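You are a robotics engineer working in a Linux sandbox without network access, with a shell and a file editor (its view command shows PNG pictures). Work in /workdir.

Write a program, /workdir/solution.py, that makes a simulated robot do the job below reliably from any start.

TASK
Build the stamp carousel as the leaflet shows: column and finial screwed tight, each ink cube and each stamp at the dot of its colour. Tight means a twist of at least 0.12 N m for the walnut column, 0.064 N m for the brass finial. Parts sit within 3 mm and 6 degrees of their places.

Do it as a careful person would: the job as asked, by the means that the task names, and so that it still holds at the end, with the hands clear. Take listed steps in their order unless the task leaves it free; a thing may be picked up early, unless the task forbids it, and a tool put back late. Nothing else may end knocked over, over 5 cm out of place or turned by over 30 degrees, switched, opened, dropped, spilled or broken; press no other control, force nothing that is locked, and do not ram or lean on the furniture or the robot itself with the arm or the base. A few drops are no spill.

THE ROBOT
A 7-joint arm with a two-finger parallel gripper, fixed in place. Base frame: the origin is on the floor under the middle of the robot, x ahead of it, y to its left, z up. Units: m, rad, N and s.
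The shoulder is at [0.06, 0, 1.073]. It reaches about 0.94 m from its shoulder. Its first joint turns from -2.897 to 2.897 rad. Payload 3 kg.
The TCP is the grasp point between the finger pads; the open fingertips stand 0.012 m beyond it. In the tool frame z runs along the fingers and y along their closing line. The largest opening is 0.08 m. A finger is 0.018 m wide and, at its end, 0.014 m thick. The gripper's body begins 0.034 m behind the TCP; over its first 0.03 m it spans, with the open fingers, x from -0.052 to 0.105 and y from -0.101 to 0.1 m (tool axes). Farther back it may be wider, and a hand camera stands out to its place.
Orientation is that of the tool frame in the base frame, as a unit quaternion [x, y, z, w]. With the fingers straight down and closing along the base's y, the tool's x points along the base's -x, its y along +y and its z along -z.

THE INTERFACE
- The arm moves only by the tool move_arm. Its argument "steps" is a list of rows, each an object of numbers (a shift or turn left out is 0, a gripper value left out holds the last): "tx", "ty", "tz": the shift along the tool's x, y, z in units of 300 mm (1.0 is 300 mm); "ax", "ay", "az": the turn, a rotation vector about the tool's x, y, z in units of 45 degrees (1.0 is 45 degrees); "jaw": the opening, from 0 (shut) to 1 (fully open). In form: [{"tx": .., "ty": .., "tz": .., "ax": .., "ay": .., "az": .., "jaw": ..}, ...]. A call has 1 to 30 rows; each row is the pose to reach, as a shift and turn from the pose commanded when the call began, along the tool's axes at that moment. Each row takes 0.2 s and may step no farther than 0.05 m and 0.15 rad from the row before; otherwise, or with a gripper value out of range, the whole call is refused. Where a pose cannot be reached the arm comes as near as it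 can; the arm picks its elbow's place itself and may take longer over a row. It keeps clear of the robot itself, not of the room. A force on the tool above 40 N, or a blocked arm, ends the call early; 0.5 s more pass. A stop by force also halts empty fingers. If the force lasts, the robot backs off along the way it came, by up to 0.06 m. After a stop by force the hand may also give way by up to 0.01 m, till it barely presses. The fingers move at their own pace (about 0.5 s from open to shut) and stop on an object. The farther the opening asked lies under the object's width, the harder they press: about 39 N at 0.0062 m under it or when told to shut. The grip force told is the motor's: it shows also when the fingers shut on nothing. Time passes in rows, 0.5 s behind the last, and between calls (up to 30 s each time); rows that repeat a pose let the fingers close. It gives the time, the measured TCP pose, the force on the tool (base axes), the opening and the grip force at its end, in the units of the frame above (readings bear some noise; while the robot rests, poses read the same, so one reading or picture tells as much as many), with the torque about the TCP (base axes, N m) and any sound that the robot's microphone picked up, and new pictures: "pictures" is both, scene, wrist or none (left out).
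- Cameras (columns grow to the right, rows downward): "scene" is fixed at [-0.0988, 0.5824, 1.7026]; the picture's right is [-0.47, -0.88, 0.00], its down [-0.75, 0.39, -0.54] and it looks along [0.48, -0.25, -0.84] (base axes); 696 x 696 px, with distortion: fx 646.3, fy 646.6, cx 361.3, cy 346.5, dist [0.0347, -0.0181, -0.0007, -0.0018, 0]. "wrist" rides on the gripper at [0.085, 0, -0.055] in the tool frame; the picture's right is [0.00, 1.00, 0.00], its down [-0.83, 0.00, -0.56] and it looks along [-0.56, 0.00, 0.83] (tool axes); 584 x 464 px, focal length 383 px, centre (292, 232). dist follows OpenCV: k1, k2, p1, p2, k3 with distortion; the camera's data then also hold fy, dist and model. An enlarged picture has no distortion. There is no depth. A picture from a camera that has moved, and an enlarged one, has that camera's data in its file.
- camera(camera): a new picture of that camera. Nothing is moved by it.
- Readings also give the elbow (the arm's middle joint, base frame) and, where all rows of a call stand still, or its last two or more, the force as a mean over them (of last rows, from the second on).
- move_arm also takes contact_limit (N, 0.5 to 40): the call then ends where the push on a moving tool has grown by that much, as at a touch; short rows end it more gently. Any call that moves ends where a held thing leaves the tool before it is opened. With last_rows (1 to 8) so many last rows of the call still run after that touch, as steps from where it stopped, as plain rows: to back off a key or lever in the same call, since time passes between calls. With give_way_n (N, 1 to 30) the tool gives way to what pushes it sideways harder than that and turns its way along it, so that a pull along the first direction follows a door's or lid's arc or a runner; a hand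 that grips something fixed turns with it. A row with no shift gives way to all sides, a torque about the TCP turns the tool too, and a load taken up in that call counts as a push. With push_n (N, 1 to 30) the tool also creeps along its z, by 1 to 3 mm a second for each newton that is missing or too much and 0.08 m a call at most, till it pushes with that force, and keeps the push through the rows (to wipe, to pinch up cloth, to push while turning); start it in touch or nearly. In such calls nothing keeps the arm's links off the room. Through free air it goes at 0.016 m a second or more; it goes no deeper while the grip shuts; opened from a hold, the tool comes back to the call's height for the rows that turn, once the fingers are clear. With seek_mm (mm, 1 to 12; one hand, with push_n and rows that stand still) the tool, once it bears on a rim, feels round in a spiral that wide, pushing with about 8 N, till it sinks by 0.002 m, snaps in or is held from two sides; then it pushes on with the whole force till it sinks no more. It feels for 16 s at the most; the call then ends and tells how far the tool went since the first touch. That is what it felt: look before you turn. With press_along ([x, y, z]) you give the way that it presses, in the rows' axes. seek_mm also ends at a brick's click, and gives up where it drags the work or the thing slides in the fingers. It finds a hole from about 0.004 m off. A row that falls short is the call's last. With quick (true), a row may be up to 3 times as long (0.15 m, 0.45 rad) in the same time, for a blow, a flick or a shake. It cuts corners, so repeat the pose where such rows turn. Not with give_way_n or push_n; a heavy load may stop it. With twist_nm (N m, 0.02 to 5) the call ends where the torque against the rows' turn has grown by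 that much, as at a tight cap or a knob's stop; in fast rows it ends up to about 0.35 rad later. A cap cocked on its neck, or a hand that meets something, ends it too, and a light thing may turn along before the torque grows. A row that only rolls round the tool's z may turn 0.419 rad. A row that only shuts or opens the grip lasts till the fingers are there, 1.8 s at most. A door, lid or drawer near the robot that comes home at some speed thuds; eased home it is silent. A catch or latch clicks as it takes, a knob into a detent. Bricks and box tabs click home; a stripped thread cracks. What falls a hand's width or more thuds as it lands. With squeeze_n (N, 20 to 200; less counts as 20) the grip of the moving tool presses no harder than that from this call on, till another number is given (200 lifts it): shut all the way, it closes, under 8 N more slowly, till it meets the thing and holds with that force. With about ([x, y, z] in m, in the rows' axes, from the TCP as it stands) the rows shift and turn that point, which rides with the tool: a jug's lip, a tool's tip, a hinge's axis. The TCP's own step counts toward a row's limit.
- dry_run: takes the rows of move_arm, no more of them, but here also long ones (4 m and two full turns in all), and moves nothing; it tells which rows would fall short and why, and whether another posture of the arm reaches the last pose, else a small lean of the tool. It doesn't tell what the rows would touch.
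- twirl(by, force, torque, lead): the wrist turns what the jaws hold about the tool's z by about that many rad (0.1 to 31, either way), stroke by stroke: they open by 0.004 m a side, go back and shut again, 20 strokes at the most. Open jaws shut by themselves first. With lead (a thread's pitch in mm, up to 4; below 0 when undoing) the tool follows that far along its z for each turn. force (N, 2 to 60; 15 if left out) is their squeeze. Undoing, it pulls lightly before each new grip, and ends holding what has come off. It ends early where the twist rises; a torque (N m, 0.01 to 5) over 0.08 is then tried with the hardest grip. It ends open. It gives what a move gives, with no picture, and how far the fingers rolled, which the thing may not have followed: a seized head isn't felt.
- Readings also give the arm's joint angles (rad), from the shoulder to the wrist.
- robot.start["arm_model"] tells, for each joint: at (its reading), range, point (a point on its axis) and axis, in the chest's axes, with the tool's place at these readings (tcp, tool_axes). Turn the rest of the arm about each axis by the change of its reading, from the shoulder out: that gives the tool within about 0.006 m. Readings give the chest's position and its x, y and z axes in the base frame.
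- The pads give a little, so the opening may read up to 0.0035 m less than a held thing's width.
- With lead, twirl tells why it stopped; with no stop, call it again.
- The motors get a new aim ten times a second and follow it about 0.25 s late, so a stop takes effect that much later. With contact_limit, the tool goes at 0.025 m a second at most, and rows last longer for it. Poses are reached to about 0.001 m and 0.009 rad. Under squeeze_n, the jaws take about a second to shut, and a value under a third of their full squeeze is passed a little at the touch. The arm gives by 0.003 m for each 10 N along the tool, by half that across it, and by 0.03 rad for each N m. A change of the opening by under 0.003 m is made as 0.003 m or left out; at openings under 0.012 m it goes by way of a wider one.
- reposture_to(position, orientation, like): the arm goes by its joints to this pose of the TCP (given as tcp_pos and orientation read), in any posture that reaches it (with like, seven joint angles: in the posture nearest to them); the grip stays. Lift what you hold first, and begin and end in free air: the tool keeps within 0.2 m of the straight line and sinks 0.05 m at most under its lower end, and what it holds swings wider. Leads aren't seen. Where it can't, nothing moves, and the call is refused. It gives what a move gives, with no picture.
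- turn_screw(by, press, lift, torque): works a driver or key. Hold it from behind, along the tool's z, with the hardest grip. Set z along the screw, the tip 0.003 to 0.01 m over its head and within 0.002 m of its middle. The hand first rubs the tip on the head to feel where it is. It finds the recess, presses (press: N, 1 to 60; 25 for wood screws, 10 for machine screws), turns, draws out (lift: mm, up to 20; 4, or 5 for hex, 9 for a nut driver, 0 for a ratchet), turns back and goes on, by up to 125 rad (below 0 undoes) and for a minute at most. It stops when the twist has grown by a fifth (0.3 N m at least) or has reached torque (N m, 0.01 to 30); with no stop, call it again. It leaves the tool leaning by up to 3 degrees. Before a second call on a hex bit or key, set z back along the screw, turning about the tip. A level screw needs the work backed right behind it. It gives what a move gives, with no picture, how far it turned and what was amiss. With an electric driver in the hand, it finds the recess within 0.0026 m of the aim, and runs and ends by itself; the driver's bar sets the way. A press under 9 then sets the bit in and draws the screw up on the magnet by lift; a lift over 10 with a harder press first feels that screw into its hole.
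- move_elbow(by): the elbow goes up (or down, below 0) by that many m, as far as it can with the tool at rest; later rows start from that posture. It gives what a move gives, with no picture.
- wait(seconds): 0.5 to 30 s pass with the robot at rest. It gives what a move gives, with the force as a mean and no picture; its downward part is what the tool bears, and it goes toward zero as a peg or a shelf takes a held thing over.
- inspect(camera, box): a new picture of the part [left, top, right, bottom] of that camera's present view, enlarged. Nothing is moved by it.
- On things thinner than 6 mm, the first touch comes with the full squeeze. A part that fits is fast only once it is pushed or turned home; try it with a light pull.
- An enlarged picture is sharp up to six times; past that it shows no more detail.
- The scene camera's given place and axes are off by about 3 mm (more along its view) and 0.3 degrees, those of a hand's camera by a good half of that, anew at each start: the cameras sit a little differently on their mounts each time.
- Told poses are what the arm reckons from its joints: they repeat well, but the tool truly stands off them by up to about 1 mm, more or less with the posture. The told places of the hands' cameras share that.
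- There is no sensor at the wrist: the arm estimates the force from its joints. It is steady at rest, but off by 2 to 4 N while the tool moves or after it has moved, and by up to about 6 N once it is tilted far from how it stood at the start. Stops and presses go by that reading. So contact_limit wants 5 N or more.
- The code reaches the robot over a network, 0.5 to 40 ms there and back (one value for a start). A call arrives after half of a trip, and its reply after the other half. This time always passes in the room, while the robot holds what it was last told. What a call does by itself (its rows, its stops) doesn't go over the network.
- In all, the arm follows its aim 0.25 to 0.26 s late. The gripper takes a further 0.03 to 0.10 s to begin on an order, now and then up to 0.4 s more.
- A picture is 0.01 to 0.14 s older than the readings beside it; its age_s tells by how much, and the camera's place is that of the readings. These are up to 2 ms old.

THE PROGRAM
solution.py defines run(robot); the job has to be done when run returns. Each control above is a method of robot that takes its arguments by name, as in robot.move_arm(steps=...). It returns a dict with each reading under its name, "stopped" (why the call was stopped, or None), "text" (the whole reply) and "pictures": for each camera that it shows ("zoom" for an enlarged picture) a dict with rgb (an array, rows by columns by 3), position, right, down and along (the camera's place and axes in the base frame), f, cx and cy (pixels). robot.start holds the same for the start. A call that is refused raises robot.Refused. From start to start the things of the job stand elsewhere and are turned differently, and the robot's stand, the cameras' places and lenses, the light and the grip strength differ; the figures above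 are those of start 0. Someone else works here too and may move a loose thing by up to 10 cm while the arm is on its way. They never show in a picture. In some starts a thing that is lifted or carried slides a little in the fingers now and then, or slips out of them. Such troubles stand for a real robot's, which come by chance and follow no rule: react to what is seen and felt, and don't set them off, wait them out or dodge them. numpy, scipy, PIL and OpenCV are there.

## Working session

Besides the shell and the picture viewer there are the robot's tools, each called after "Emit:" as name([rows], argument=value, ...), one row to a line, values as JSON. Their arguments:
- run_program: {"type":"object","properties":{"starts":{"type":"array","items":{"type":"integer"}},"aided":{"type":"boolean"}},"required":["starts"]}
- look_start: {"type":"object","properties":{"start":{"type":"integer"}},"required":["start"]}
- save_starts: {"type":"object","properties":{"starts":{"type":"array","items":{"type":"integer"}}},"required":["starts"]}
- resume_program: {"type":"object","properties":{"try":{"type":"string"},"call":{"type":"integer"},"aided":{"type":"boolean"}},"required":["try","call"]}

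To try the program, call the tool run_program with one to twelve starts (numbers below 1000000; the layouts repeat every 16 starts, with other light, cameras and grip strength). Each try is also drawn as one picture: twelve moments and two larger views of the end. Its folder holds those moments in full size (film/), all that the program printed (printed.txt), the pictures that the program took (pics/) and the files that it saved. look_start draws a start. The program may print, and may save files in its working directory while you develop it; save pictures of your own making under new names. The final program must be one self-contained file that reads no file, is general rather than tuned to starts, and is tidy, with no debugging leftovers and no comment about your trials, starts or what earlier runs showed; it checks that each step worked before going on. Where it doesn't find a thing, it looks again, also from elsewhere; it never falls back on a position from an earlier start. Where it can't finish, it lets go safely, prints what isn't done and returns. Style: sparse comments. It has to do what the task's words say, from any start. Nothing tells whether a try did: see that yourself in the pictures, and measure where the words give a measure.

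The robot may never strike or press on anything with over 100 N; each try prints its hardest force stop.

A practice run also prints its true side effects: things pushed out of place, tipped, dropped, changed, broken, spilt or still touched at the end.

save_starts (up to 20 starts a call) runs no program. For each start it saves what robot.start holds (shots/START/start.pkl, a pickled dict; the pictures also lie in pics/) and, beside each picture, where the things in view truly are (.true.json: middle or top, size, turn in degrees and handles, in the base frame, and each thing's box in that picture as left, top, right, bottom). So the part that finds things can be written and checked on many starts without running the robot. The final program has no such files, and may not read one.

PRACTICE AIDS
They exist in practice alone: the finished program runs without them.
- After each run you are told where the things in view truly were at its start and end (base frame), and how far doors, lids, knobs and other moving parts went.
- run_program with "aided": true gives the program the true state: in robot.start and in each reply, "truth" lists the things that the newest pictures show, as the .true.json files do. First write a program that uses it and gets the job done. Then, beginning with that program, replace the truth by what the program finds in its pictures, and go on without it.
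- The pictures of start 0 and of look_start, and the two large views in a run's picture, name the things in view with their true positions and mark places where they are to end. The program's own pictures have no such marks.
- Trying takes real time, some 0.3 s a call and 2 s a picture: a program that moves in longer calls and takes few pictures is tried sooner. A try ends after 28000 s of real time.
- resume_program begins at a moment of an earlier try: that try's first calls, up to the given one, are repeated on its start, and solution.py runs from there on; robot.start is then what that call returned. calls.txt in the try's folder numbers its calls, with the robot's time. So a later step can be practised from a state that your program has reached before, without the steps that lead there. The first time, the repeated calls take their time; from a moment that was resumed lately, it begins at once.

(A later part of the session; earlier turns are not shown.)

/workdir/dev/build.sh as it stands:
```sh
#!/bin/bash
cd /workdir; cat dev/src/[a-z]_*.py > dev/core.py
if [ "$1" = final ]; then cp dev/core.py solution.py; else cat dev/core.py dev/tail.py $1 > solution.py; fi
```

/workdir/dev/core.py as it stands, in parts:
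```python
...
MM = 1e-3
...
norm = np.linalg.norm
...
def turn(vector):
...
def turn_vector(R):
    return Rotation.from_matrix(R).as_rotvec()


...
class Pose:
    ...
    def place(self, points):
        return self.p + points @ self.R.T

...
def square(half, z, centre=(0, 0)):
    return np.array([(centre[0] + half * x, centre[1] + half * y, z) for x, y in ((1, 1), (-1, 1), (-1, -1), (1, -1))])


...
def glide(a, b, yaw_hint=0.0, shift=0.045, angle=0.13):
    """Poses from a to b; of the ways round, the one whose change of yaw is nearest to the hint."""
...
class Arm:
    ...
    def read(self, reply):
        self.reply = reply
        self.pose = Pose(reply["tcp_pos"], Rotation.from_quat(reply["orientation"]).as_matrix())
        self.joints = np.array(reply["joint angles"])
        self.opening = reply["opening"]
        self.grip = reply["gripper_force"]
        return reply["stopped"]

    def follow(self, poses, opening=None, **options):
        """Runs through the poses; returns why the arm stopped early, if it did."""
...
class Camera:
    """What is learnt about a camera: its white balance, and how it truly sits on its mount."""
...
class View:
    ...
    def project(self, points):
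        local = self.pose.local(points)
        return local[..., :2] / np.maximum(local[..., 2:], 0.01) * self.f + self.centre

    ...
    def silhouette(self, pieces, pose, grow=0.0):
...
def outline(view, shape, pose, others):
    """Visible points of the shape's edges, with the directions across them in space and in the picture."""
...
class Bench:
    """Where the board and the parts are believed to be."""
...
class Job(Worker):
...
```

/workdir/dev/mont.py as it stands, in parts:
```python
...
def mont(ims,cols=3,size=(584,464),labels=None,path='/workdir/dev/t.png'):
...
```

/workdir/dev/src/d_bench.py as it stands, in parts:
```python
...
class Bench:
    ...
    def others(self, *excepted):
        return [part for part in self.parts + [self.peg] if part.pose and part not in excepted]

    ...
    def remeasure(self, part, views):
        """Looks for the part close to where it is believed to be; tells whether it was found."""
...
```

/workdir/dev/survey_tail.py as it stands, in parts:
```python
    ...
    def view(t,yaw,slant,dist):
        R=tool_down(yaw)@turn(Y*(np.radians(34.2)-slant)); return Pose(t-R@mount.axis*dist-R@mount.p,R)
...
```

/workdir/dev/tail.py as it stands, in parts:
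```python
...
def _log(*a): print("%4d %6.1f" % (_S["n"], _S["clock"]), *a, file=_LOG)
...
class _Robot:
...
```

```bash
cd /workdir/dev; cat > rp.py <<'E'
import sys,time,pickle,glob; sys.path[:0]=['/workdir/dev']
from core import *; from mont import *
from PIL import Image
np.set_printoptions(precision=1,suppress=True,linewidth=160)
def P(x): return x and Pose(*x)
def entries(run,kind=None,part=None,ns=None):
    with open(f'/workdir/runs/{run}/dump.pkl','rb') as f:
        while True:
            try: e=pickle.load(f)
            except EOFError: return
            if (kind is None or e['kind'] in kind) and (part is None or part in e['part']) and (ns is None or e['n'] in ns): e['run']=run; yield e
def load(e):
    B=Bench(e['shoulder']); B.board=P(e['board'])
    for p in B.parts+[B.peg]: p.pose,p.placed=P(e['parts'][p.name][0]),e['parts'][p.name][1]
    cams={}
    for n,(g,c) in e['cams'].items(): cams[n]=Camera(n,None); cams[n].gains=g; cams[n].correction=P(c)
    V=[]
    for v in e['views']:
        f=glob.glob(f"/workdir/runs/{e['run']}/pics/{v['call']:03d}_*.png")[0]
        V.append(View(dict(v,rgb=np.array(Image.open(f).convert('RGB'))),cams[v['cam']],v['fingers'] and (v['fingers'][0],P(v['fingers'][1]))))
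    return B,next(p for p in B.parts if p.name==e['part']),V
def tru(T,part):
    for n,t in T.items():
        if n.split()[-1]==part.kind and (part.colour is None or n.split()[0]==part.colour): return t
def err(e,part,pose=None):
    t=tru(e['truth'],part); return t and ((pose or part.pose).place(part.shape.middle)-t['centre'])*1e3
def draw(view,items,others=(),k=1):
    im=cv2.resize(view.picture['rgb'],None,fx=k,fy=k,interpolation=cv2.INTER_CUBIC).copy()
    for shape,pose in items:
        Q,_,_=outline(view,shape,pose,others)
        for x,y in (view.project(Q)+.5)*k-.5: cv2.circle(im,(int(round(x*8)),int(round(y*8))),6,(255,0,255),-1,cv2.LINE_AA,3)
    return im
def ims(run,names,cols=2,size=(584,464)):
    out=[]
    for n in names:
        im=np.array(Image.open(glob.glob(f'/workdir/runs/{run}/v{n}*')[0]))
        out+=[im[:,i:i+584] for i in range(0,im.shape[1],584)]
    mont(out,cols,size,path='/workdir/dev/t.jpg')
if __name__=='__main__': ims(sys.argv[1],sys.argv[3:],int(sys.argv[2]),(584,464) if int(sys.argv[2])<3 else (420,334))
E
python3 - <<'E'
from rp import *
out=[]
for run,ns in(('013_start9',(53,)),('013_start2',None)):
    for e in list(entries(run,'rem','black',ns))[:2]:
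        B,part,V=load(e)
        for v in V:
            m=v.silhouette(part.coloured,part.pose)>0; o=(v.silhouette(part.coloured,part.pose,5*MM)>0)&~m
            print(run,e['n'],'in rgb',np.median(v.rgb[m],0),'s %.2f b %.2f'%(np.median(v.saturation[m]),np.median(v.brightness[m])),'out rgb',np.median(v.rgb[o],0),'s %.2f b %.2f'%(np.median(v.saturation[o]),np.median(v.brightness[o])),v.camera.gains*100)
            out.append(draw(v,[(part.shape,part.pose)]))
mont(out,3,(400,318),path='t.jpg')
E
cd ..; dev/lg 013_start9 1249 1303 | grep -v move_arm;  dev/lg 013_start9 1368 1504 | grep -v move_arm
```

```text
1249 1532.3 see foot e0.73 c1.00 [170.3 511.5 764.3] t0.0 y0.0 ERR [0.3 0.5 0.3] tt0
1249 1532.3 see green cube e0.76 c0.93 [213.9 467.8 771.4] t0.0 y-0.5 ERR [0.9 0.8 0.4] tt0
1249 1532.3 home? True green cube [-0.4 0.4 -0.9]
1249 1532.3 STEP install red cube
1255 1539.0 see red cube e0.82 c0.96 [34.8 516.3 759.9] t0.0 y98.1 ERR [-0.2 0.3 0.9] tt0
1255 1539.0 take red cube 14 pitch 0 lean 0
1263 1548.2 opening 0.0313 28.7
1266 1550.4 load red cube e0.76 d [-0. -0.1 -1.1] rot [-0. -0. 0.] p [0.2 -0.5 20. ] [0.8 -0.2 1.4] tt0
1267 1550.4 see foot e0.70 c1.00 [170.6 511.8 764.3] t0.0 y0.0 ERR [0.6 0.8 0.3] tt0
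1272 1555.6 lowered to 5.9
1274 1556.3 load red cube e0.74 d [0. 0.1 0.1] rot [-0. -0. 0.1] p [0.2 -0.5 20.2] [0.5 0.6 0.8] tt0
1280 1561.3 lowered to 6.1
1282 1562.0 load red cube e0.72 d [-0. -0. 0.1] rot [-0. -0. 0.1] p [0.2 -0.5 20.3] [0.6 -0. 1.5] tt1
1288 1567.0 lowered to 6.2
1290 1567.8 load red cube e0.72 d [-0. -0. -0.3] rot [-0. -0. 0.] p [0.2 -0.5 20. ] [0.5 -0.1 1.4] tt0
1296 1573.4 lowered to 0.6
1303 1580.9 see foot e0.71 c1.00 [169.9 511.8 764.3] t0.0 y0.2 ERR [-0.1 0.8 0.3] tt0
1303 1580.9 see red cube e0.78 c0.92 [125.9 466.6 771.9] t0.0 y90.0 ERR [-0.1 0.6 0.9] tt0
1303 1580.9 home? True red cube [-0.2 -1. -0.4]
1303 1580.9 STEP install walnut column
1368 1743.9 see foot e0.71 c0.77 [170.4 511.5 764.3] t0.0 y0.1 ERR [0.4 0.5 0.3] tt0
1368 1743.9 see walnut column e0.70 c0.30 [170.2 511.6 829.4] t0.0 y2.1 ERR [0.2 0.6 0.4] tt0
1368 1743.9 home? True walnut column [-0.2 0.1 -0.3]
1368 1743.9 STEP install wheel
1374 1751.7 see wheel e0.72 c0.99 [-161.4 473.7 760.3] t0.0 y145.7 ERR [0.6 0.7 1.3] tt0
1374 1751.7 take wheel 13 pitch 0 lean 0
1382 1761.0 opening 0.0273 29.2
1385 1765.8 TROUBLE the wheel is not as expected in the fingers
1385 1765.8 put_aside 0
1388 1770.3 load wheel e0.41 d [-0.4 -0. 1.1] rot [0.3 4.1 1.8] p [-1.3 0. 20.8] [-0.2 0.4 -0.2] tt0
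1390 1773.5 lowered to -1.2
1402 1789.4 see wheel e0.72 c0.82 [-9.3 580.6 759.4] t0.0 y127.7 ERR [0.7 -0.4 0.4] tt0
1402 1789.4 see yellow stamp e0.60 c0.84 [502.7 480.2 790.4] t0.0 y-22.3 ERR [-0.3 -3.8 9.4] tt0
1402 1789.4 see orange stamp e0.69 c0.81 [369.2 384.3 781.9] t0.0 y25.3 ERR [1.2 0.3 0.9] tt0
1402 1789.4 see pink stamp e0.75 c0.87 [480.3 576.4 781.3] t0.0 y-2.6 ERR [0.3 0.4 0.3] tt0
1402 1789.4 see purple stamp e0.69 c0.81 [390.2 501.1 781.1] t0.0 y-0.2 ERR [0.2 0.1 0.1] tt0
1402 1789.4 see blue stamp e0.75 c0.78 [385.1 581.2 780.7] t0.0 y-6.9 ERR [0.1 0.2 -0.3] tt0
1402 1789.4 see green stamp e0.68 c0.80 [438. 375.1 781.1] t0.0 y-2.6 ERR [1. 0.1 0.1] tt0
1402 1789.4 see black cube e0.56 c0.79 [125.5 559.1 764.9] t0.0 y89.8 ERR [-0.5 4.1 -6.1] tt0
1402 1789.4 see brass finial e0.67 c0.60 [305.1 450.9 757.2] t0.0 y-20.5 ERR [0.1 -0.1 -1.8] tt0
1408 1800.4 see wheel e0.71 c0.86 [-9.2 581.1 760.1] t0.0 y127.8 ERR [0.8 0.1 1.1] tt0
1408 1800.4 take wheel 13 pitch 0 lean 0
1417 1810.4 opening 0.0291 29.0
1420 1814.2 load wheel e0.66 d [0. -0.7 0.3] rot [-0. 0.1 0. ] p [0.2 0.1 20.6] [0.1 0.7 1.4] tt0
1421 1814.2 see foot e0.49 c0.58 [174.4 511.1 764.3] t0.0 y0.1 ERR [4.4 0.1 0.3] tt0
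1428 1822.1 lowered to 21.3
1430 1823.0 load wheel e0.77 d [-0. -0.5 -0.4] rot [-0. 0.1 0.5] p [0.2 -0.4 20.2] [0.2 0.7 1.6] tt0
1436 1828.2 lowered to 30.6
1438 1828.8 load wheel e0.74 d [0. 0. -0.4] rot [-0.2 0.2 0.3] p [0.2 -0.3 19.9] [0.2 0.7 1.3] tt1
1441 1832.7 lowered to 21.9
1443 1833.6 load wheel e0.75 d [-0. 0.1 0.2] rot [-0.1 0.2 -0. ] p [0.2 -0.3 20. ] [0.9 -0.2 1.1] tt0
1449 1839.7 lowered to 21.8
1451 1840.6 load wheel e0.74 d [0.1 -0.1 0.5] rot [-0.1 0.2 0.1] p [0.2 -0.4 20.5] [1. 0.3 1. ] tt0
1457 1845.8 lowered to 29.8
1459 1846.5 load wheel e0.77 d [0.6 0.2 -0.5] rot [-0.5 2.8 0.6] p [0.9 -0.2 20. ] [0.8 0.7 0.6] tt3
1462 1851.0 lowered to 21.4
1464 1851.9 load wheel e0.76 d [0. 0. 0.1] rot [-0. 0.2 0.2] p [0.9 -0.2 20.1] [0.6 0.9 1.2] tt0
1468 1855.7 lowered to 30.3
1470 1856.4 load wheel e0.75 d [0.1 0. 0.1] rot [-0.1 0.2 0.1] p [1. -0.1 20.2] [0.4 0.7 1.2] tt1
1476 1862.6 lowered to 21.2
1478 1863.5 load wheel e0.75 d [0. -0.1 -0.3] rot [-0.1 0.3 0.2] p [1. -0.3 19.9] [0.4 0.3 1.4] tt1
1484 1869.7 lowered to 21.3
1486 1870.5 load wheel e0.76 d [0. 0. -0.1] rot [0. -0. 0.] p [1. -0.3 19.9] [0.5 0.2 1.2] tt0
1492 1875.8 lowered to 30.3
1494 1876.5 load wheel e0.76 d [0. 0.2 -0.2] rot [-0. 0.3 0.3] p [1. -0.1 19.6] [0.3 1. 1.3] tt1
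1497 1882.4 lowered to 1.1
1504 1890.4 see foot e0.53 c0.24 [171.7 511.6 764.3] t0.0 y0.1 ERR [1.7 0.6 0.3] tt0
1504 1890.4 see wheel e0.69 c0.97 [171.2 512.2 872.5] t0.0 y88.2 ERR [0.2 1.2 0.5] tt0
1504 1890.4 home? True wheel [0.5 0.5 0.2]
1504 1890.4 STEP install brass finialTraceback (most recent call last):
  File "<stdin>", line 5, in <module>
  File "/workdir/dev/rp.py", line 19, in load
    f=glob.glob(f"/workdir/runs/{e['run']}/pics/{v['call']:03d}_*.png")[0]
      ~~~~~~~~~~~~~~~~~~~~~~~~~~~~~~~~~~~~~~~~~~~~~~~~~~~~~~~~~~~~~~~~~^^^
IndexError: list index out of range
```

View /workdir/dev/t.jpg

```text
The path /workdir/dev/t.jpg does not exist. Please provide a valid path.
```

```bash
cd /workdir/runs/013_start9; ls pics | wc -l; ls pics | sed -n '1,24p' | tr '\n' ' '; echo; ls pics | sort -n | tail -4; sed -n 45,54p calls.txt; du -sh . ; df -h /workdir | tail -1
```

```text
1174
000_scene.json 000_scene.png 000_wrist.json 000_wrist.png 002_zoom.json 002_zoom.png 003_zoom.json 003_zoom.png 007_wrist.json 007_wrist.png 009_wrist.json 009_wrist.png 011_wrist.json 011_wrist.png 012_zoom.json 012_zoom.png 017_wrist.json 017_wrist.png 021_wrist.json 021_wrist.png 024_wrist.json 024_wrist.png 028_wrist.json 028_wrist.png 
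1909_wrist.json
1909_wrist.png
1912_wrist.json
1912_wrist.png
45 55.9 s camera
46 57.8 s move_arm
47 57.8 s camera
48 60.0 s move_arm
49 63.3 s move_arm
50 65.0 s move_arm
51 65.0 s inspect
52 67.9 s move_arm
53 67.9 s inspect
54 68.0 s camera
267M	.
/dev/vda        252G  2.7G   79G   4% /
```

```bash
cd /workdir/dev; python3 - <<'E'
s=open('rp.py').read()
s=s.replace('''        f=glob.glob(f"/workdir/runs/{e['run']}/pics/{v['call']:03d}_*.png")[0]\n''','''        f=files(e['run'])[v['call']]\n''')
s=s.replace('def load(e):','''import functools
@functools.cache
def files(run):
    calls=[int(l.split()[0]) for l in open(f'/workdir/runs/{run}/calls.txt') if l.split()[-1] in('camera','inspect')]
    fs=sorted(glob.glob(f'/workdir/runs/{run}/pics/*.png'),key=lambda f:int(f.split('/')[-1].split('_')[0]))[2:]
    assert len(fs)==len(calls),(len(fs),len(calls))
    return dict(zip(calls,fs))
def load(e):''')
open('rp.py','w').write(s)
E
python3 - <<'E'
from rp import *
out=[]
for run,ns in(('013_start9',(53,)),('013_start2',None)):
    for e in list(entries(run,'rem','black',ns))[:2]:
        B,part,V=load(e)
        for v in V:
            m=v.silhouette(part.coloured,part.pose)>0; o=(v.silhouette(part.coloured,part.pose,5*MM)>0)&~m
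            print(run,e['n'],'in rgb',np.median(v.rgb[m],0),'s %.2f b %.2f'%(np.median(v.saturation[m]),np.median(v.brightness[m])),'out rgb',np.median(v.rgb[o],0),'s %.2f b %.2f'%(np.median(v.saturation[o]),np.median(v.brightness[o])),v.camera.gains*100)
            out.append(draw(v,[(part.shape,part.pose)]))
for e in entries('013_start9',('rem','load'),None,(1267,1385,1421)):
    B,part,V=load(e); out.append(draw(V[0],[(part.shape,part.pose)],B.others(part) if e['kind']=='rem' else ()))
mont(out,3,(500,397),path='t.jpg')
E
```

```text
013_start9 53 in rgb [51.2 48.2 36.7] s 0.29 b 0.73 out rgb [39.7 56.  46.2] s 0.40 b 0.80 [ 99.8 100.   95.9]
013_start9 53 in rgb [31.3 28.6 20.8] s 0.33 b 0.60 out rgb [26.9 43.5 36.8] s 0.42 b 0.84 [ 99.8 100.   95.9]
013_start2 39 in rgb [49.2 47.  38.6] s 0.23 b 0.63 out rgb [41.3 61.6 54.6] s 0.39 b 0.77 [ 98.7 100.   99.2]
013_start2 39 in rgb [35.9 33.8 27.4] s 0.25 b 0.56 out rgb [32.3 50.2 45.8] s 0.41 b 0.78 [ 98.7 100.   99.2]
013_start2 53 in rgb [46.5 44.1 35.9] s 0.24 b 0.63 out rgb [37.6 58.6 51.5] s 0.40 b 0.78 [ 98.7 100.   99.2]
013_start2 53 in rgb [33.2 31.  24.9] s 0.25 b 0.55 out rgb [27.6 47.9 43.6] s 0.42 b 0.80 [ 98.7 100.   99.2]
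```

View /workdir/dev/t.jpg

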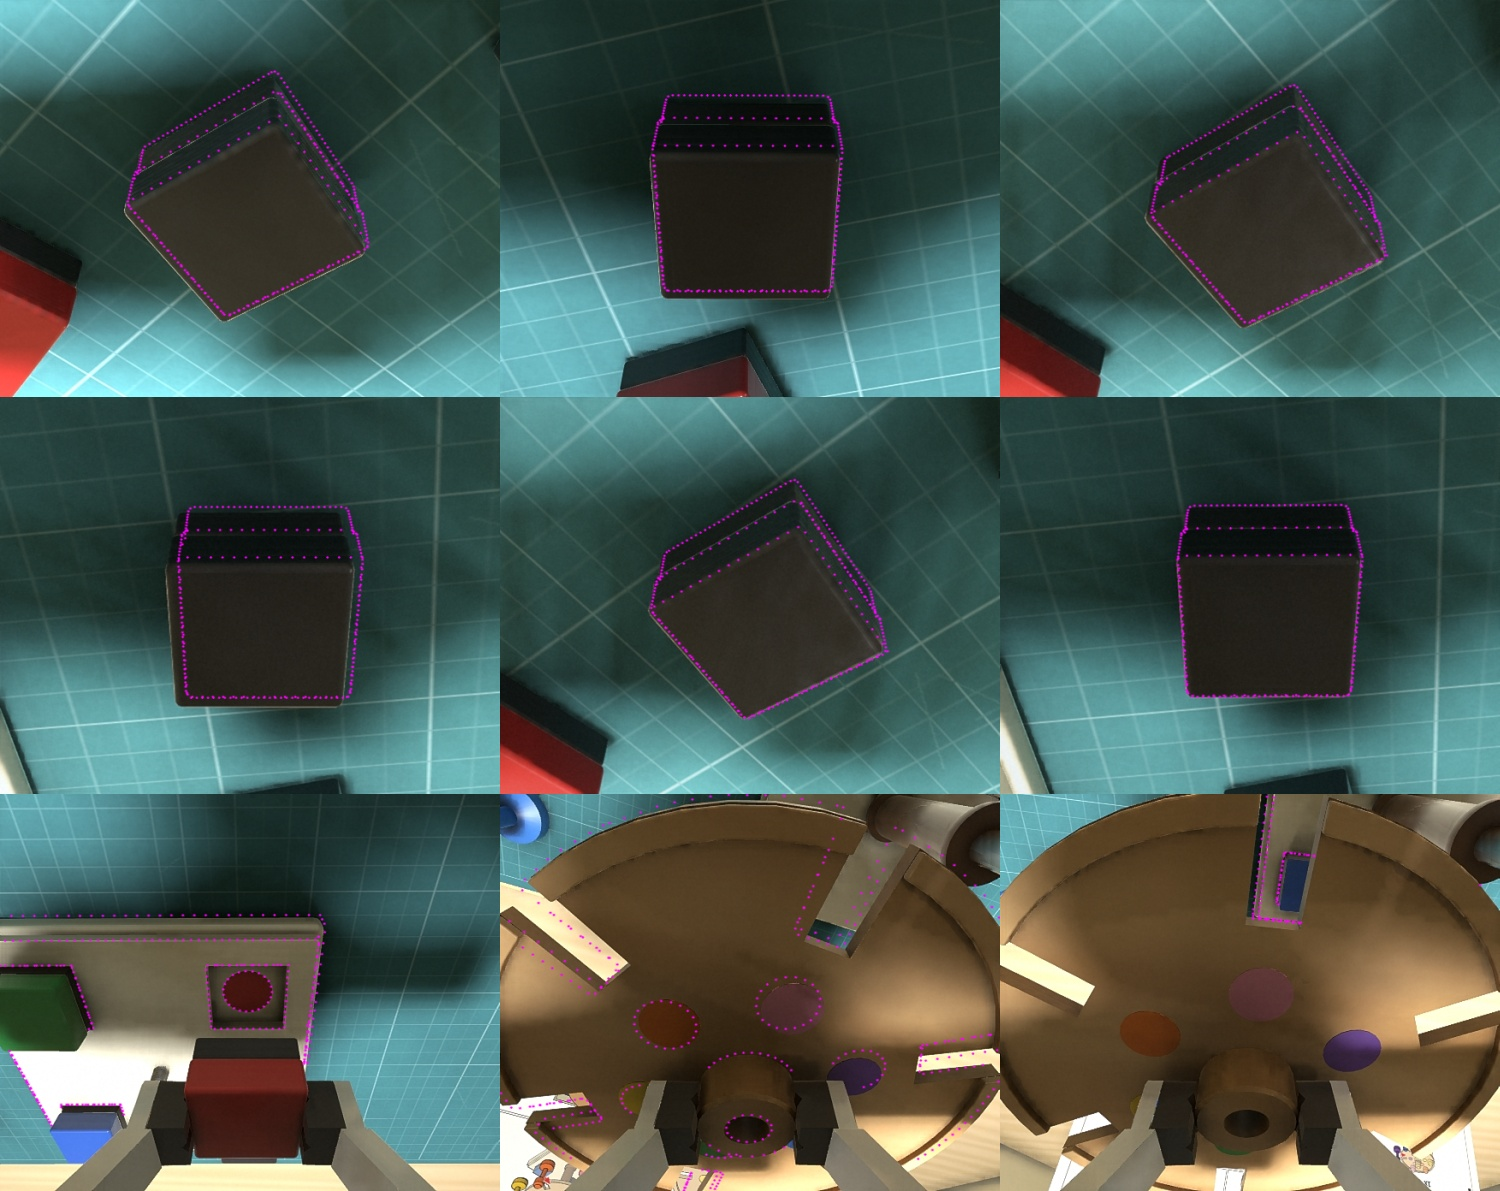

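```bash
cd /workdir/dev; python3 - <<'E'
from rp import *
out=[]
es=list(entries('013_start9',('rem',),'foot'))
e=[e for e in es if e['n']==1267][0]; B,part,V=load(e); B.remeasure(part,V)
g=lambda im:(255*(im/255.)**.6).astype(np.uint8)
out.append(g(draw(V[0],[(part.shape,part.pose)],B.others(part),3))[380:900,560:1260])
e=[e for e in es if e['n']==1368][0]; B,part,V=load(e); B.remeasure(part,V)
for v in V:
    im=g(draw(v,[(part.shape,part.pose)],B.others(part),3)); c=v.project(part.pose.place(square(60,10)*MM)); c=c[np.argmin(norm(c-[292,150],axis=1))]*3
    x,y=int(np.clip(c[0]-350,0,1052)),int(np.clip(c[1]-260,0,872)); out.append(im[y:y+520,x:x+700])
f=sorted(glob.glob('/workdir/runs/013_start9/pics/028_wrist.png'))[0]; im=np.array(Image.open(f).convert('RGB')); out.append(g(cv2.resize(im[60:320,100:450],None,fx=2,fy=2,interpolation=cv2.INTER_CUBIC)))
mont(out,2,(700,520),path='t.jpg')
E
```

```text
(no output)
```

View /workdir/dev/t.jpg

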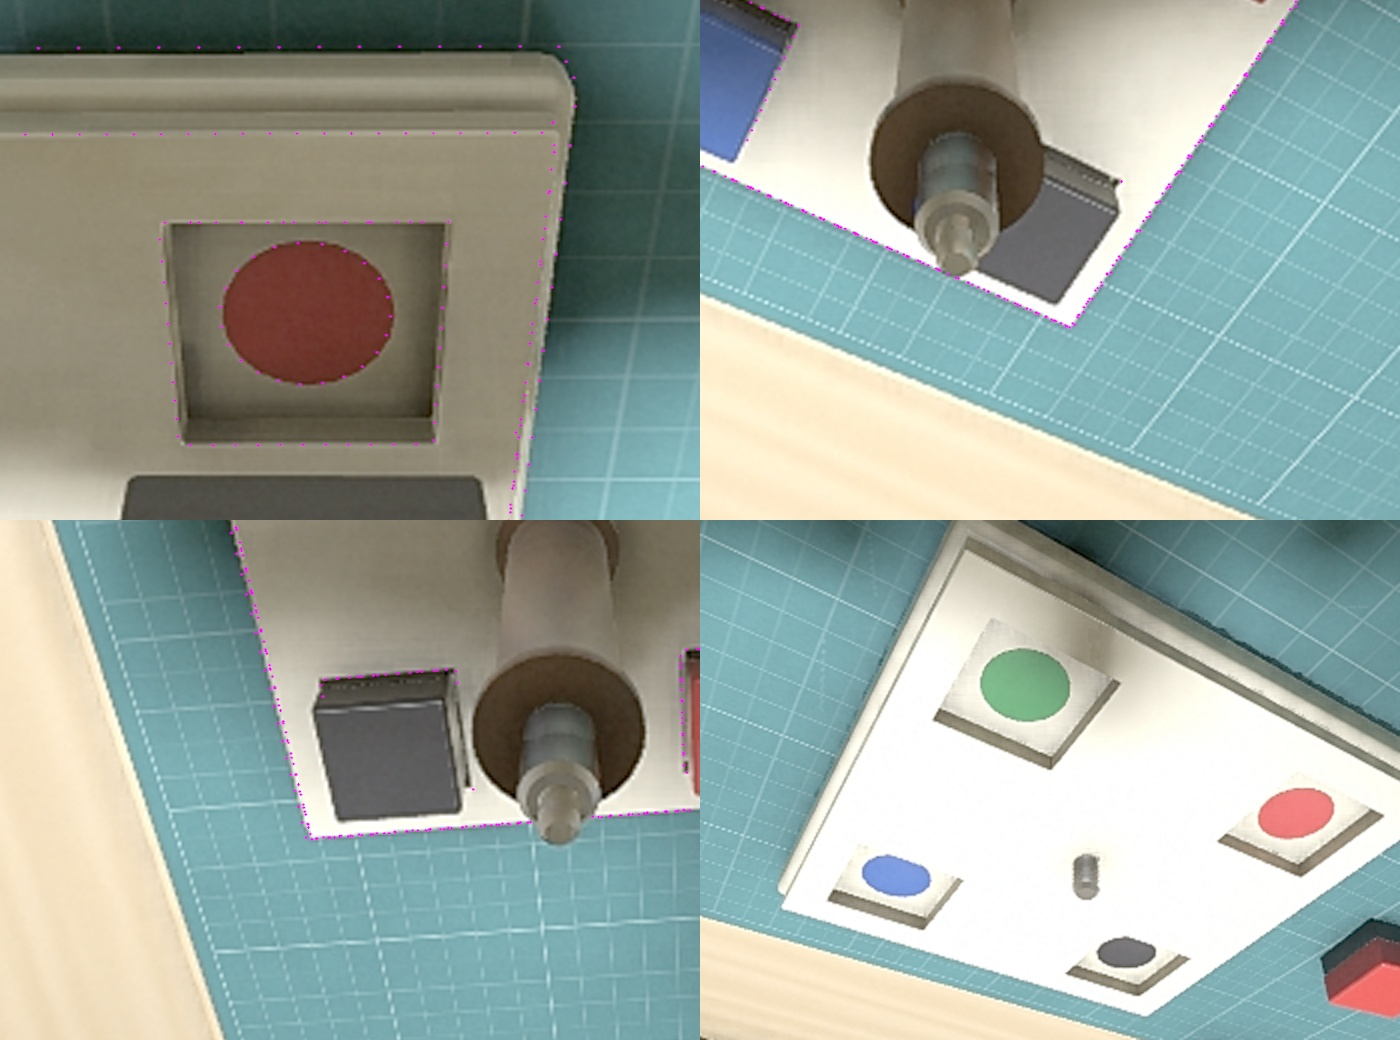

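```bash
cd /workdir; for r in 013_start2 013_start9; do echo $r; G=" mount " dev/lg $r; G="load|lowered|slipped|opening" dev/lg $r | sed -e 's/ rot / r/' | awk '{n=$1; $1="";$2=""; if ($3=="opening") printf "\n%s op%s ", n, $4; else if ($3=="load") {sub(/ p \[.*/,""); sub(/load /,""); printf "%s", $0} else printf "%s",$0}' | sed -e 's/  */ /g' -e 's/lowered to/L/g' | cut -c1-230; echo; done
```

```text
013_start2
 32 40.0 mount [-2.5 -0.6 -1.5] [2.9 -2.6 -0.6] [276.1 546.1 763.9] t0.0 y0.1 ERR [0.1 0.1 -0.1] tt0

103 op0.0311 black cube e0.81 d [-0. 0.2 0.8] r[-0. 0. 0.1] L -0.9
164 op0.0311 red cube e0.71 d [-0. -0.1 -0.7] r[0. 0. -0.1] L 0.7
908 op0.0311 blue cube e0.65 d [-0. -0. -0.9] r[0. 0.1 0. ] L 5.2 blue cube e0.69 d [0. 0.1 0.3] r[-0. -0. 0.] L 6.0 blue cube e0.72 d [-0. -0.1 -0.3] r[0. -0. -0.] L 6.0 blue cube e0.72 d [-0. 0.1 0.7] r[-0. -0. 0.1] L 4.6 blue c
1000 op0.0311 green cube e0.77 d [-0. 0.1 -0.1] r[-0. 0. 0.1] L -0.3
1031 op0.0311 red cube e0.80 d [-0. 0. 0.2] r[-0. 0. 0.1] L 0.0
1062 op0.0112 walnut column e0.75 d [0.1 0. 0.1] r[-0.1 0. -0. ] L -0.2
1135 op0.0294 wheel e0.70 d [0.1 0.2 0.9] r[-0. 0.2 0.2] L 0.1
1230 op0.0283 wheel e0.69 d [-0.1 -0.6 -0.3] r[-0. 0.1 -0.5]
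1275 op0.029 wheel e0.70 d [0.1 -0.2 0.1] r[0.1 -0. -0.1] L 0.3
1372 op0.0255 brass finial e0.89 d [-0.1 -0.1 -0.4] r[0. 0. 0.] L 0.2
1445 op0.0227 yellow stamp e0.76 d [0.1 -0.1 2.5] r[-0. 0.1 -0. ] L 0.1
1477 op0.0227 orange stamp e0.77 d [0. 0.5 0.5] r[-0.3 0. -0. ] L 0.6
1529 op0.0231 orange stamp e0.78 d [-1. 0.9 0.6] r[-1.2 -0.6 -0.1] L 0.5
1582 op0.0304 orange stamp e0.85 d [2.2 0.1 -0.7] r[0. 0. -0.1] L 2.0
1604 op0.0227 TROUBLE the orange stamp slipped out of the fingers
1629 op0.0227 TROUBLE the orange stamp slipped out of the fingers
1657 op0.0227 orange stamp e0.80 d [-0.1 0.2 0.6] r[-0.1 -0. -0. ] L 0.3
1713 op0.0231 orange stamp e0.67 d [-0.1 0.6 0.4] r[-0.3 -0. 0. ] L 0.3
1753 op0.0227 pink stamp e0.73 d [-0. 0. -0.6] r[-0.1 -0. 0. ] L 1.5
1775 op0.0227 pink stamp e0.72 d [-0. -0.2 0.2] r[0. -0. 0.] pink stamp e0.78 d [0.1 0.3 0.3] r[-0.2 0.1 0. ] L 1.0
1820 op0.0227 pink stamp e0.68 d [-0. -0.2 0.4] r[0. -0. 0.] L -0.1
1856 op0.0227 purple stamp e0.80 d [-0. 0.2 -0.2] r[-0.2 0. -0. ] L 0.6
1896 op0.0231 blue stamp e0.76 d [-0.1 0.5 -0.3] r[-0.3 -0. -0. ] L 0.3
1939 op0.0231 green stamp e0.77 d [0. 0.3 3. ] r[-0. -0. 0.] L 0.2

013_start9
 32 38.8 mount [0.7 1.8 1.9] [3.5 1.5 1.7] [170.2 511.2 764.3] t0.0 y0.1 ERR [0.2 0.2 0.3] tt0

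175 op0.0313 black cube e0.72 d [0. 0.1 -0.7] r[-0. 0. 0.] L 0.8
1188 op0.0313 blue cube e0.74 d [-0. 0. -0.4] r[0. -0. 0.] L 5.2 blue cube e0.74 d [-0. 0. 0.2] r[0. 0. -0.] L 5.5 blue cube e0.75 d [-0.1 -0. -0.4] r[0. -0. -0.] L 0.6
1232 op0.0313 green cube e0.78 d [-0.1 -0.3 -0.5] r[0. 0. -0.1] L 0.4
1263 op0.0313 red cube e0.76 d [-0. -0.1 -1.1] r[-0. -0. 0.] L 5.9 red cube e0.74 d [0. 0.1 0.1] r[-0. -0. 0.1] L 6.1 red cube e0.72 d [-0. -0. 0.1] r[-0. -0. 0.1] L 6.2 red cube e0.72 d [-0. -0. -0.3] r[-0. -0. 0.] L 0.6
1313 op0.0109 walnut column e0.79 d [-0.1 -0.4 -0.6] r[0.1 -0. 0. ] L 0.5
1382 op0.0273 wheel e0.41 d [-0.4 -0. 1.1] r[0.3 4.1 1.8] L -1.2
1417 op0.0291 wheel e0.66 d [0. -0.7 0.3] r[-0. 0.1 0. ] L 21.3 wheel e0.77 d [-0. -0.5 -0.4] r[-0. 0.1 0.5] L 30.6 wheel e0.74 d [0. 0. -0.4] r[-0.2 0.2 0.3] L 21.9 wheel e0.75 d [-0. 0.1 0.2] r[-0.1 0.2 -0. ] L 21.8 wheel e0.74 
1520 op0.0251 brass finial e0.90 d [-0. -0.3 -0.3] r[-0. 0. -0.] L 0.8
1604 op0.0226 yellow stamp e0.79 d [0.1 0.4 0.8] r[-0.3 0.1 -0. ] L 0.4
1641 op0.0226 orange stamp e0.80 d [-0.1 -0.6 0.2] r[0.2 -0. 0. ] L -0.0
1676 op0.0226 pink stamp e0.78 d [-0.1 -0.6 0.2] r[0.2 -0. -0. ] L 0.3
1713 op0.0229 purple stamp e0.81 d [-0.1 -0. -0.5] r[0.1 -0. 0. ] L 0.3
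1749 op0.0226 blue stamp e0.81 d [-0.1 0.9 0.1] r[-0.4 -0. 0. ] L -1.0
1782 op0.0226 green stamp e0.78 d [0. 0.1 0.4] r[-0.1 0. -0. ] L -0.1
```

```bash
cd /workdir; W=190 dev/lg 013_start2 1465 1660 | grep -v -E "see (pink|purple|blue|green|black|yellow)"; G="lowered" dev/lg 013_start2 900 1000 | tr '\n' ' '
```

```text
1471 2020.7 see orange stamp e0.81 c0.94 [509. 436.3 781.5] t0.0 y-33.2 ERR [0. 0.3 0.5] tt0
1471 2020.7 take orange stamp 53 pitch 0 lean 0
1477 2028.9 opening 0.0227 24.9
1480 2032.6 load orange stamp e0.77 d [0. 0.5 0.5] rot [-0.3 0. -0. ] p [-0. 0.5 60.3] [0.3 0.4 0.1] tt1
1481 2032.6 see wheel e0.63 c0.20 [276.9 546.3 871.9] t0.0 y90.0 ERR [0.9 0.3 -0.1] tt0
1492 2044.5 lowered to 0.6
1499 2051.9 see wheel e0.58 c1.00 [277. 546.8 871.9] t0.0 y89.7 ERR [-0. 0.8 -0.1] tt2
1499 2051.9 see orange stamp e0.58 c0.71 [328.5 517.3 851.9] t0.0 y34.6 ERR [-0.5 0.3 -0.1] tt2
1499 2051.9 home? False orange stamp [-0.6 0.5 -3.5]
1499 2051.9 TROUBLE the orange stamp is not in its place
1509 2064.3 see orange stamp e0.57 c0.83 [329.4 516.2 852.7] t0.0 y36.5 ERR [0.4 -0.8 0.7] tt2
1514 2073.3 see wheel e0.58 c1.00 [276.6 546.6 871.9] t0.0 y90.3 ERR [-0.4 0.6 -0.1] tt2
1514 2073.3 see orange stamp e0.56 c0.71 [328.1 517.5 850.9] t0.0 y41.2 ERR [-0.9 0.5 -1.1] tt2
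1514 2073.3 home? False orange stamp [-0.9 0.3 -4.4]
1520 2086.6 see orange stamp e0.65 c0.82 [329. 516.4 852.5] t0.0 y65.2 ERR [0. -0.6 0.5] tt2
1520 2086.6 take orange stamp 53 pitch 0 lean 0
1529 2104.8 opening 0.0231 25.4
1533 2108.2 load orange stamp e0.78 d [-1. 0.9 0.6] rot [-1.2 -0.6 -0.1] p [-1. 1. 60.9] [-0.1 0.5 0.3] tt2
1534 2108.2 see wheel e0.63 c0.20 [276.7 546.3 871.9] t0.0 y90.2 ERR [0.7 0.3 -0.1] tt0
1543 2118.8 lowered to 0.5
1550 2126.2 see wheel e0.58 c1.00 [276.8 546.4 871.9] t0.0 y89.9 ERR [-0.2 0.4 -0.1] tt2
1550 2126.2 see orange stamp e0.59 c0.69 [328.3 516.2 851.7] t0.0 y104.7 ERR [-0.7 0.2 -0.3] tt2
1550 2126.2 home? False orange stamp [-0.3 -0.3 -3.7]
1550 2126.2 TROUBLE the orange stamp is not in its place
1560 2138.9 see orange stamp e0.60 c0.80 [329.7 515.2 853.2] t0.0 y97.5 ERR [0.7 -0.8 1.2] tt2
1565 2147.7 see wheel e0.55 c1.00 [276.8 546.8 871.9] t0.0 y89.9 ERR [-0.2 0.8 -0.1] tt2
1565 2147.7 see orange stamp e0.56 c0.70 [328.9 516.1 852.1] t0.0 y89.0 ERR [-0.1 0.1 0.1] tt2
1565 2147.7 home? False orange stamp [0.4 -0.4 -3.2]
1571 2160.8 see orange stamp e0.66 c0.81 [328.7 516.1 852.3] t0.0 y96.2 ERR [-0.3 0.1 0.3] tt2
1571 2160.8 take orange stamp 7 pitch 48 lean 48
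1582 2184.5 opening 0.0304 24.8
1582 2184.5 put_aside 1
1586 2193.9 load orange stamp e0.85 d [2.2 0.1 -0.7] rot [0. 0. -0.1] p [7.9 -0.2 13.1] [-0.2 -0.4 2. ] tt94
1588 2196.8 move_arm [445.6 472.3 771.2] F [-0.8, -1.5, 0.5] op 0.0304 ['stopped in row 6: TOUCH'] q [0.8 0.7 -0.1 1.9 1.4 0.9 0.7]
1588 2196.8 lowered to 2.0
1596 2208.3 see orange stamp e0.87 c0.86 [455.1 456.1 763.5] t94.7 y132.6 ERR [0.1 -0.9 0.5] tt95
1596 2208.3 take orange stamp 53 pitch -60 lean 35
1604 2219.0 opening 0.0227 25.2
1604 2219.0 put_aside 0
1605 2220.1 move_arm [467.3 434.6 824.5] F [-0.3, -0.3, -1.0] op 0.0 ['stopped in row 2: the held thing left the tool'] q [0.7 0.5 0.1 2. 1. 0.7 -2.2]
1605 2220.1 TROUBLE the orange stamp slipped out of the fingers
1615 2233.0 see orange stamp e0.70 c0.79 [461.9 440. 762.6] t95.6 y127.8 ERR [0.9 -1. -0.4] tt95
1621 2244.7 see orange stamp e0.84 c0.93 [461.6 440.6 763.1] t94.9 y152.2 ERR [0.6 -0.4 0.1] tt95
1621 2244.7 take orange stamp 53 pitch -60 lean 35
1629 2256.3 opening 0.0227 25.8
1629 2256.3 put_aside 0
1632 2263.3 move_arm [459.9 445.4 825.2] F [0.8, -1.6, -1.1] op 0.0 ['stopped in row 10: the held thing left the tool'] q [0.8 0.6 -0.2 2. 1.4 1.1 0.1]
1632 2263.3 TROUBLE the orange stamp slipped out of the fingers
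1643 2278.8 see orange stamp e0.62 c0.85 [492.5 479. 782.3] t0.0 y-3.3 ERR [-0.5 0. 1.3] tt0
1649 2287.3 see orange stamp e0.82 c0.89 [493.1 478.6 781.9] t0.0 y-4.1 ERR [0.1 -0.4 0.9] tt0
1649 2287.3 take orange stamp 53 pitch 0 lean 0
1657 2296.7 opening 0.0227 24.8
1660 2300.2 load orange stamp e0.80 d [-0.1 0.2 0.6] rot [-0.1 -0. -0. ] p [-0.2 -0.2 60.9] [-0. 0.5 0.7] tt0
 915 1147.6 lowered to 5.2  923 1153.8 lowered to 6.0  931 1160.0 lowered to 6.0  939 1166.0 lowered to 4.6  947 1172.3 lowered to 5.3  955 1178.3 lowered to 5.9  963 1184.5 lowered to 5.9  971 1190.5 lowered to 5.4  979 1197.1 lowered to -0.0 
```

```bash
cd /workdir/dev; python3 - <<'E'
from rp import *
np.set_printoptions(precision=2)
for run in('013_start9','013_start2'):
    es=list(entries(run)); out=[]
    for a,b in zip(es,es[1:]):
        if a['kind']=='load' and b['n']==a['n']+1:
            va,vb=a['views'][0],b['views'][0]; out.append('%.2f/%.2f'%(norm(np.array(va['position'])-vb['position'])*1e3,va.get('age_s',-1)))
    print(run,' '.join(out))
E
cat > x_still.py <<'E'

def run(robot):
    job = Job(_Robot(robot)); arm = job.arm; r = job.robot
    base = arm.pose
    for goal in (base + Y * 0.2, Pose(base.p + Y * 0.2, turn(Z * 1.0) @ base.R), base + np.array([0.05, 0.2, -0.1]), base):
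        arm.follow(glide(arm.pose, goal)); out = [arm.pose]
        for k in range(3):
            t = _time.process_time()
            while _time.process_time() - t < 0.12: pass
            p = r.camera(camera="wrist"); out.append(Pose(p["tcp_pos"], Rotation.from_quat(p["orientation"]).as_matrix())); age = p["pictures"]["wrist"].get("age_s")
        arm.read(r.wait(seconds=1)); out.append(arm.pose)
        _log(age, *["%s %.1f |" % ((o.p - goal.p) * 1e3, 1e3 * norm(turn_vector(o.R @ goal.R.T))) for o in out])
E
./build.sh dev/x_still.py
```

```text
013_start9 0.28/0.02 0.35/0.04 0.00/0.03 0.33/0.01 0.22/0.04 0.45/0.03 0.14/0.02 0.47/0.02 0.51/0.03 0.22/0.03 0.17/0.03 0.14/0.03 0.14/0.04
013_start2 0.37/0.04 0.22/0.04 0.42/0.04 0.60/0.04 0.17/0.03 0.55/0.03 0.41/0.05 0.62/0.02 0.41/0.03 0.24/0.03 0.40/0.02 0.14/0.04 0.14/0.02 0.14/0.02 0.14/0.05 0.10/0.03 0.10/0.03 0.93/0.02 0.36/0.04
```

Emit:
run_program(starts=[9], aided=true)

```text
start 9: the program crashed; ended at 2 s after 2 calls; force stops 0; side effects: none; picture: runs/014_start9/film.png
truly, at the start (base frame, m): carousel foot middle [0.17, 0.511, 0.764], turned 0.0 degrees; red ink cube middle [0.035, 0.516, 0.759], turned 8.0 degrees; green ink cube middle [-0.011, 0.389, 0.759], turned 113.0 degrees; blue ink cube middle [0.022, 0.63, 0.759], turned 54.0 degrees; black ink cube middle [0.011, 0.458, 0.759], turned 166.0 degrees; notched wheel middle [-0.162, 0.473, 0.759], turned 56.0 degrees; pink flower stamp middle [0.48, 0.576, 0.781], turned 0.0 degrees; orange flower stamp middle [0.368, 0.384, 0.781], turned 38.0 degrees; yellow flower stamp middle [0.503, 0.484, 0.781], turned -174.0 degrees; green flower stamp middle [0.437, 0.375, 0.781], turned 126.0 degrees; blue flower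 stamp middle [0.385, 0.581, 0.781], turned 0.0 degrees; purple flower stamp middle [0.39, 0.501, 0.781], turned 0.0 degrees; walnut column middle [0.305, 0.571, 0.811], turned 0.0 degrees; brass finial middle [0.305, 0.451, 0.759], turned 0.0 degrees; teal craft board middle [0.17, 0.501, 0.751], turned 0.0 degrees
truly, at the end (base frame, m): carousel foot middle [0.17, 0.511, 0.764], turned 0.0 degrees; red ink cube middle [0.035, 0.516, 0.759], turned 8.0 degrees; green ink cube middle [-0.011, 0.389, 0.759], turned 113.0 degrees; blue ink cube middle [0.022, 0.63, 0.759], turned 54.0 degrees; black ink cube middle [0.011, 0.458, 0.759], turned 166.0 degrees; notched wheel middle [-0.162, 0.473, 0.759], turned 56.0 degrees; pink flower stamp middle [0.48, 0.576, 0.781], turned 0.0 degrees; orange flower stamp middle [0.368, 0.384, 0.781], turned 38.0 degrees; yellow flower stamp middle [0.503, 0.484, 0.781], turned -174.0 degrees; green flower stamp middle [0.437, 0.375, 0.781], turned 126.0 degrees; blue flower stamp middle [0.385, 0.581, 0.781], turned 0.0 degrees; purple flower stamp middle [0.39, 0.501, 0.781], turned 0.0 degrees; walnut column middle [0.305, 0.571, 0.811], turned 0.0 degrees; brass finial middle [0.305, 0.451, 0.759], turned 0.0 degrees; leaflet middle [0.187, 0.864, 0.873], turned -10.0 degrees; teal craft board middle [0.17, 0.501, 0.751], turned 0.0 degrees
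Traceback (most recent call last):
  File "solution.py", line 1744, in run
    p = r.camera(camera="wrist"); out.append(Pose(p["tcp_pos"], Rotation.from_quat(p["orientation"]).as_matrix())); age = p["pictures"]["wrist"].get("age_s")
                                                  ~^^^^^^^^^^^
KeyError: 'tcp_pos'
```

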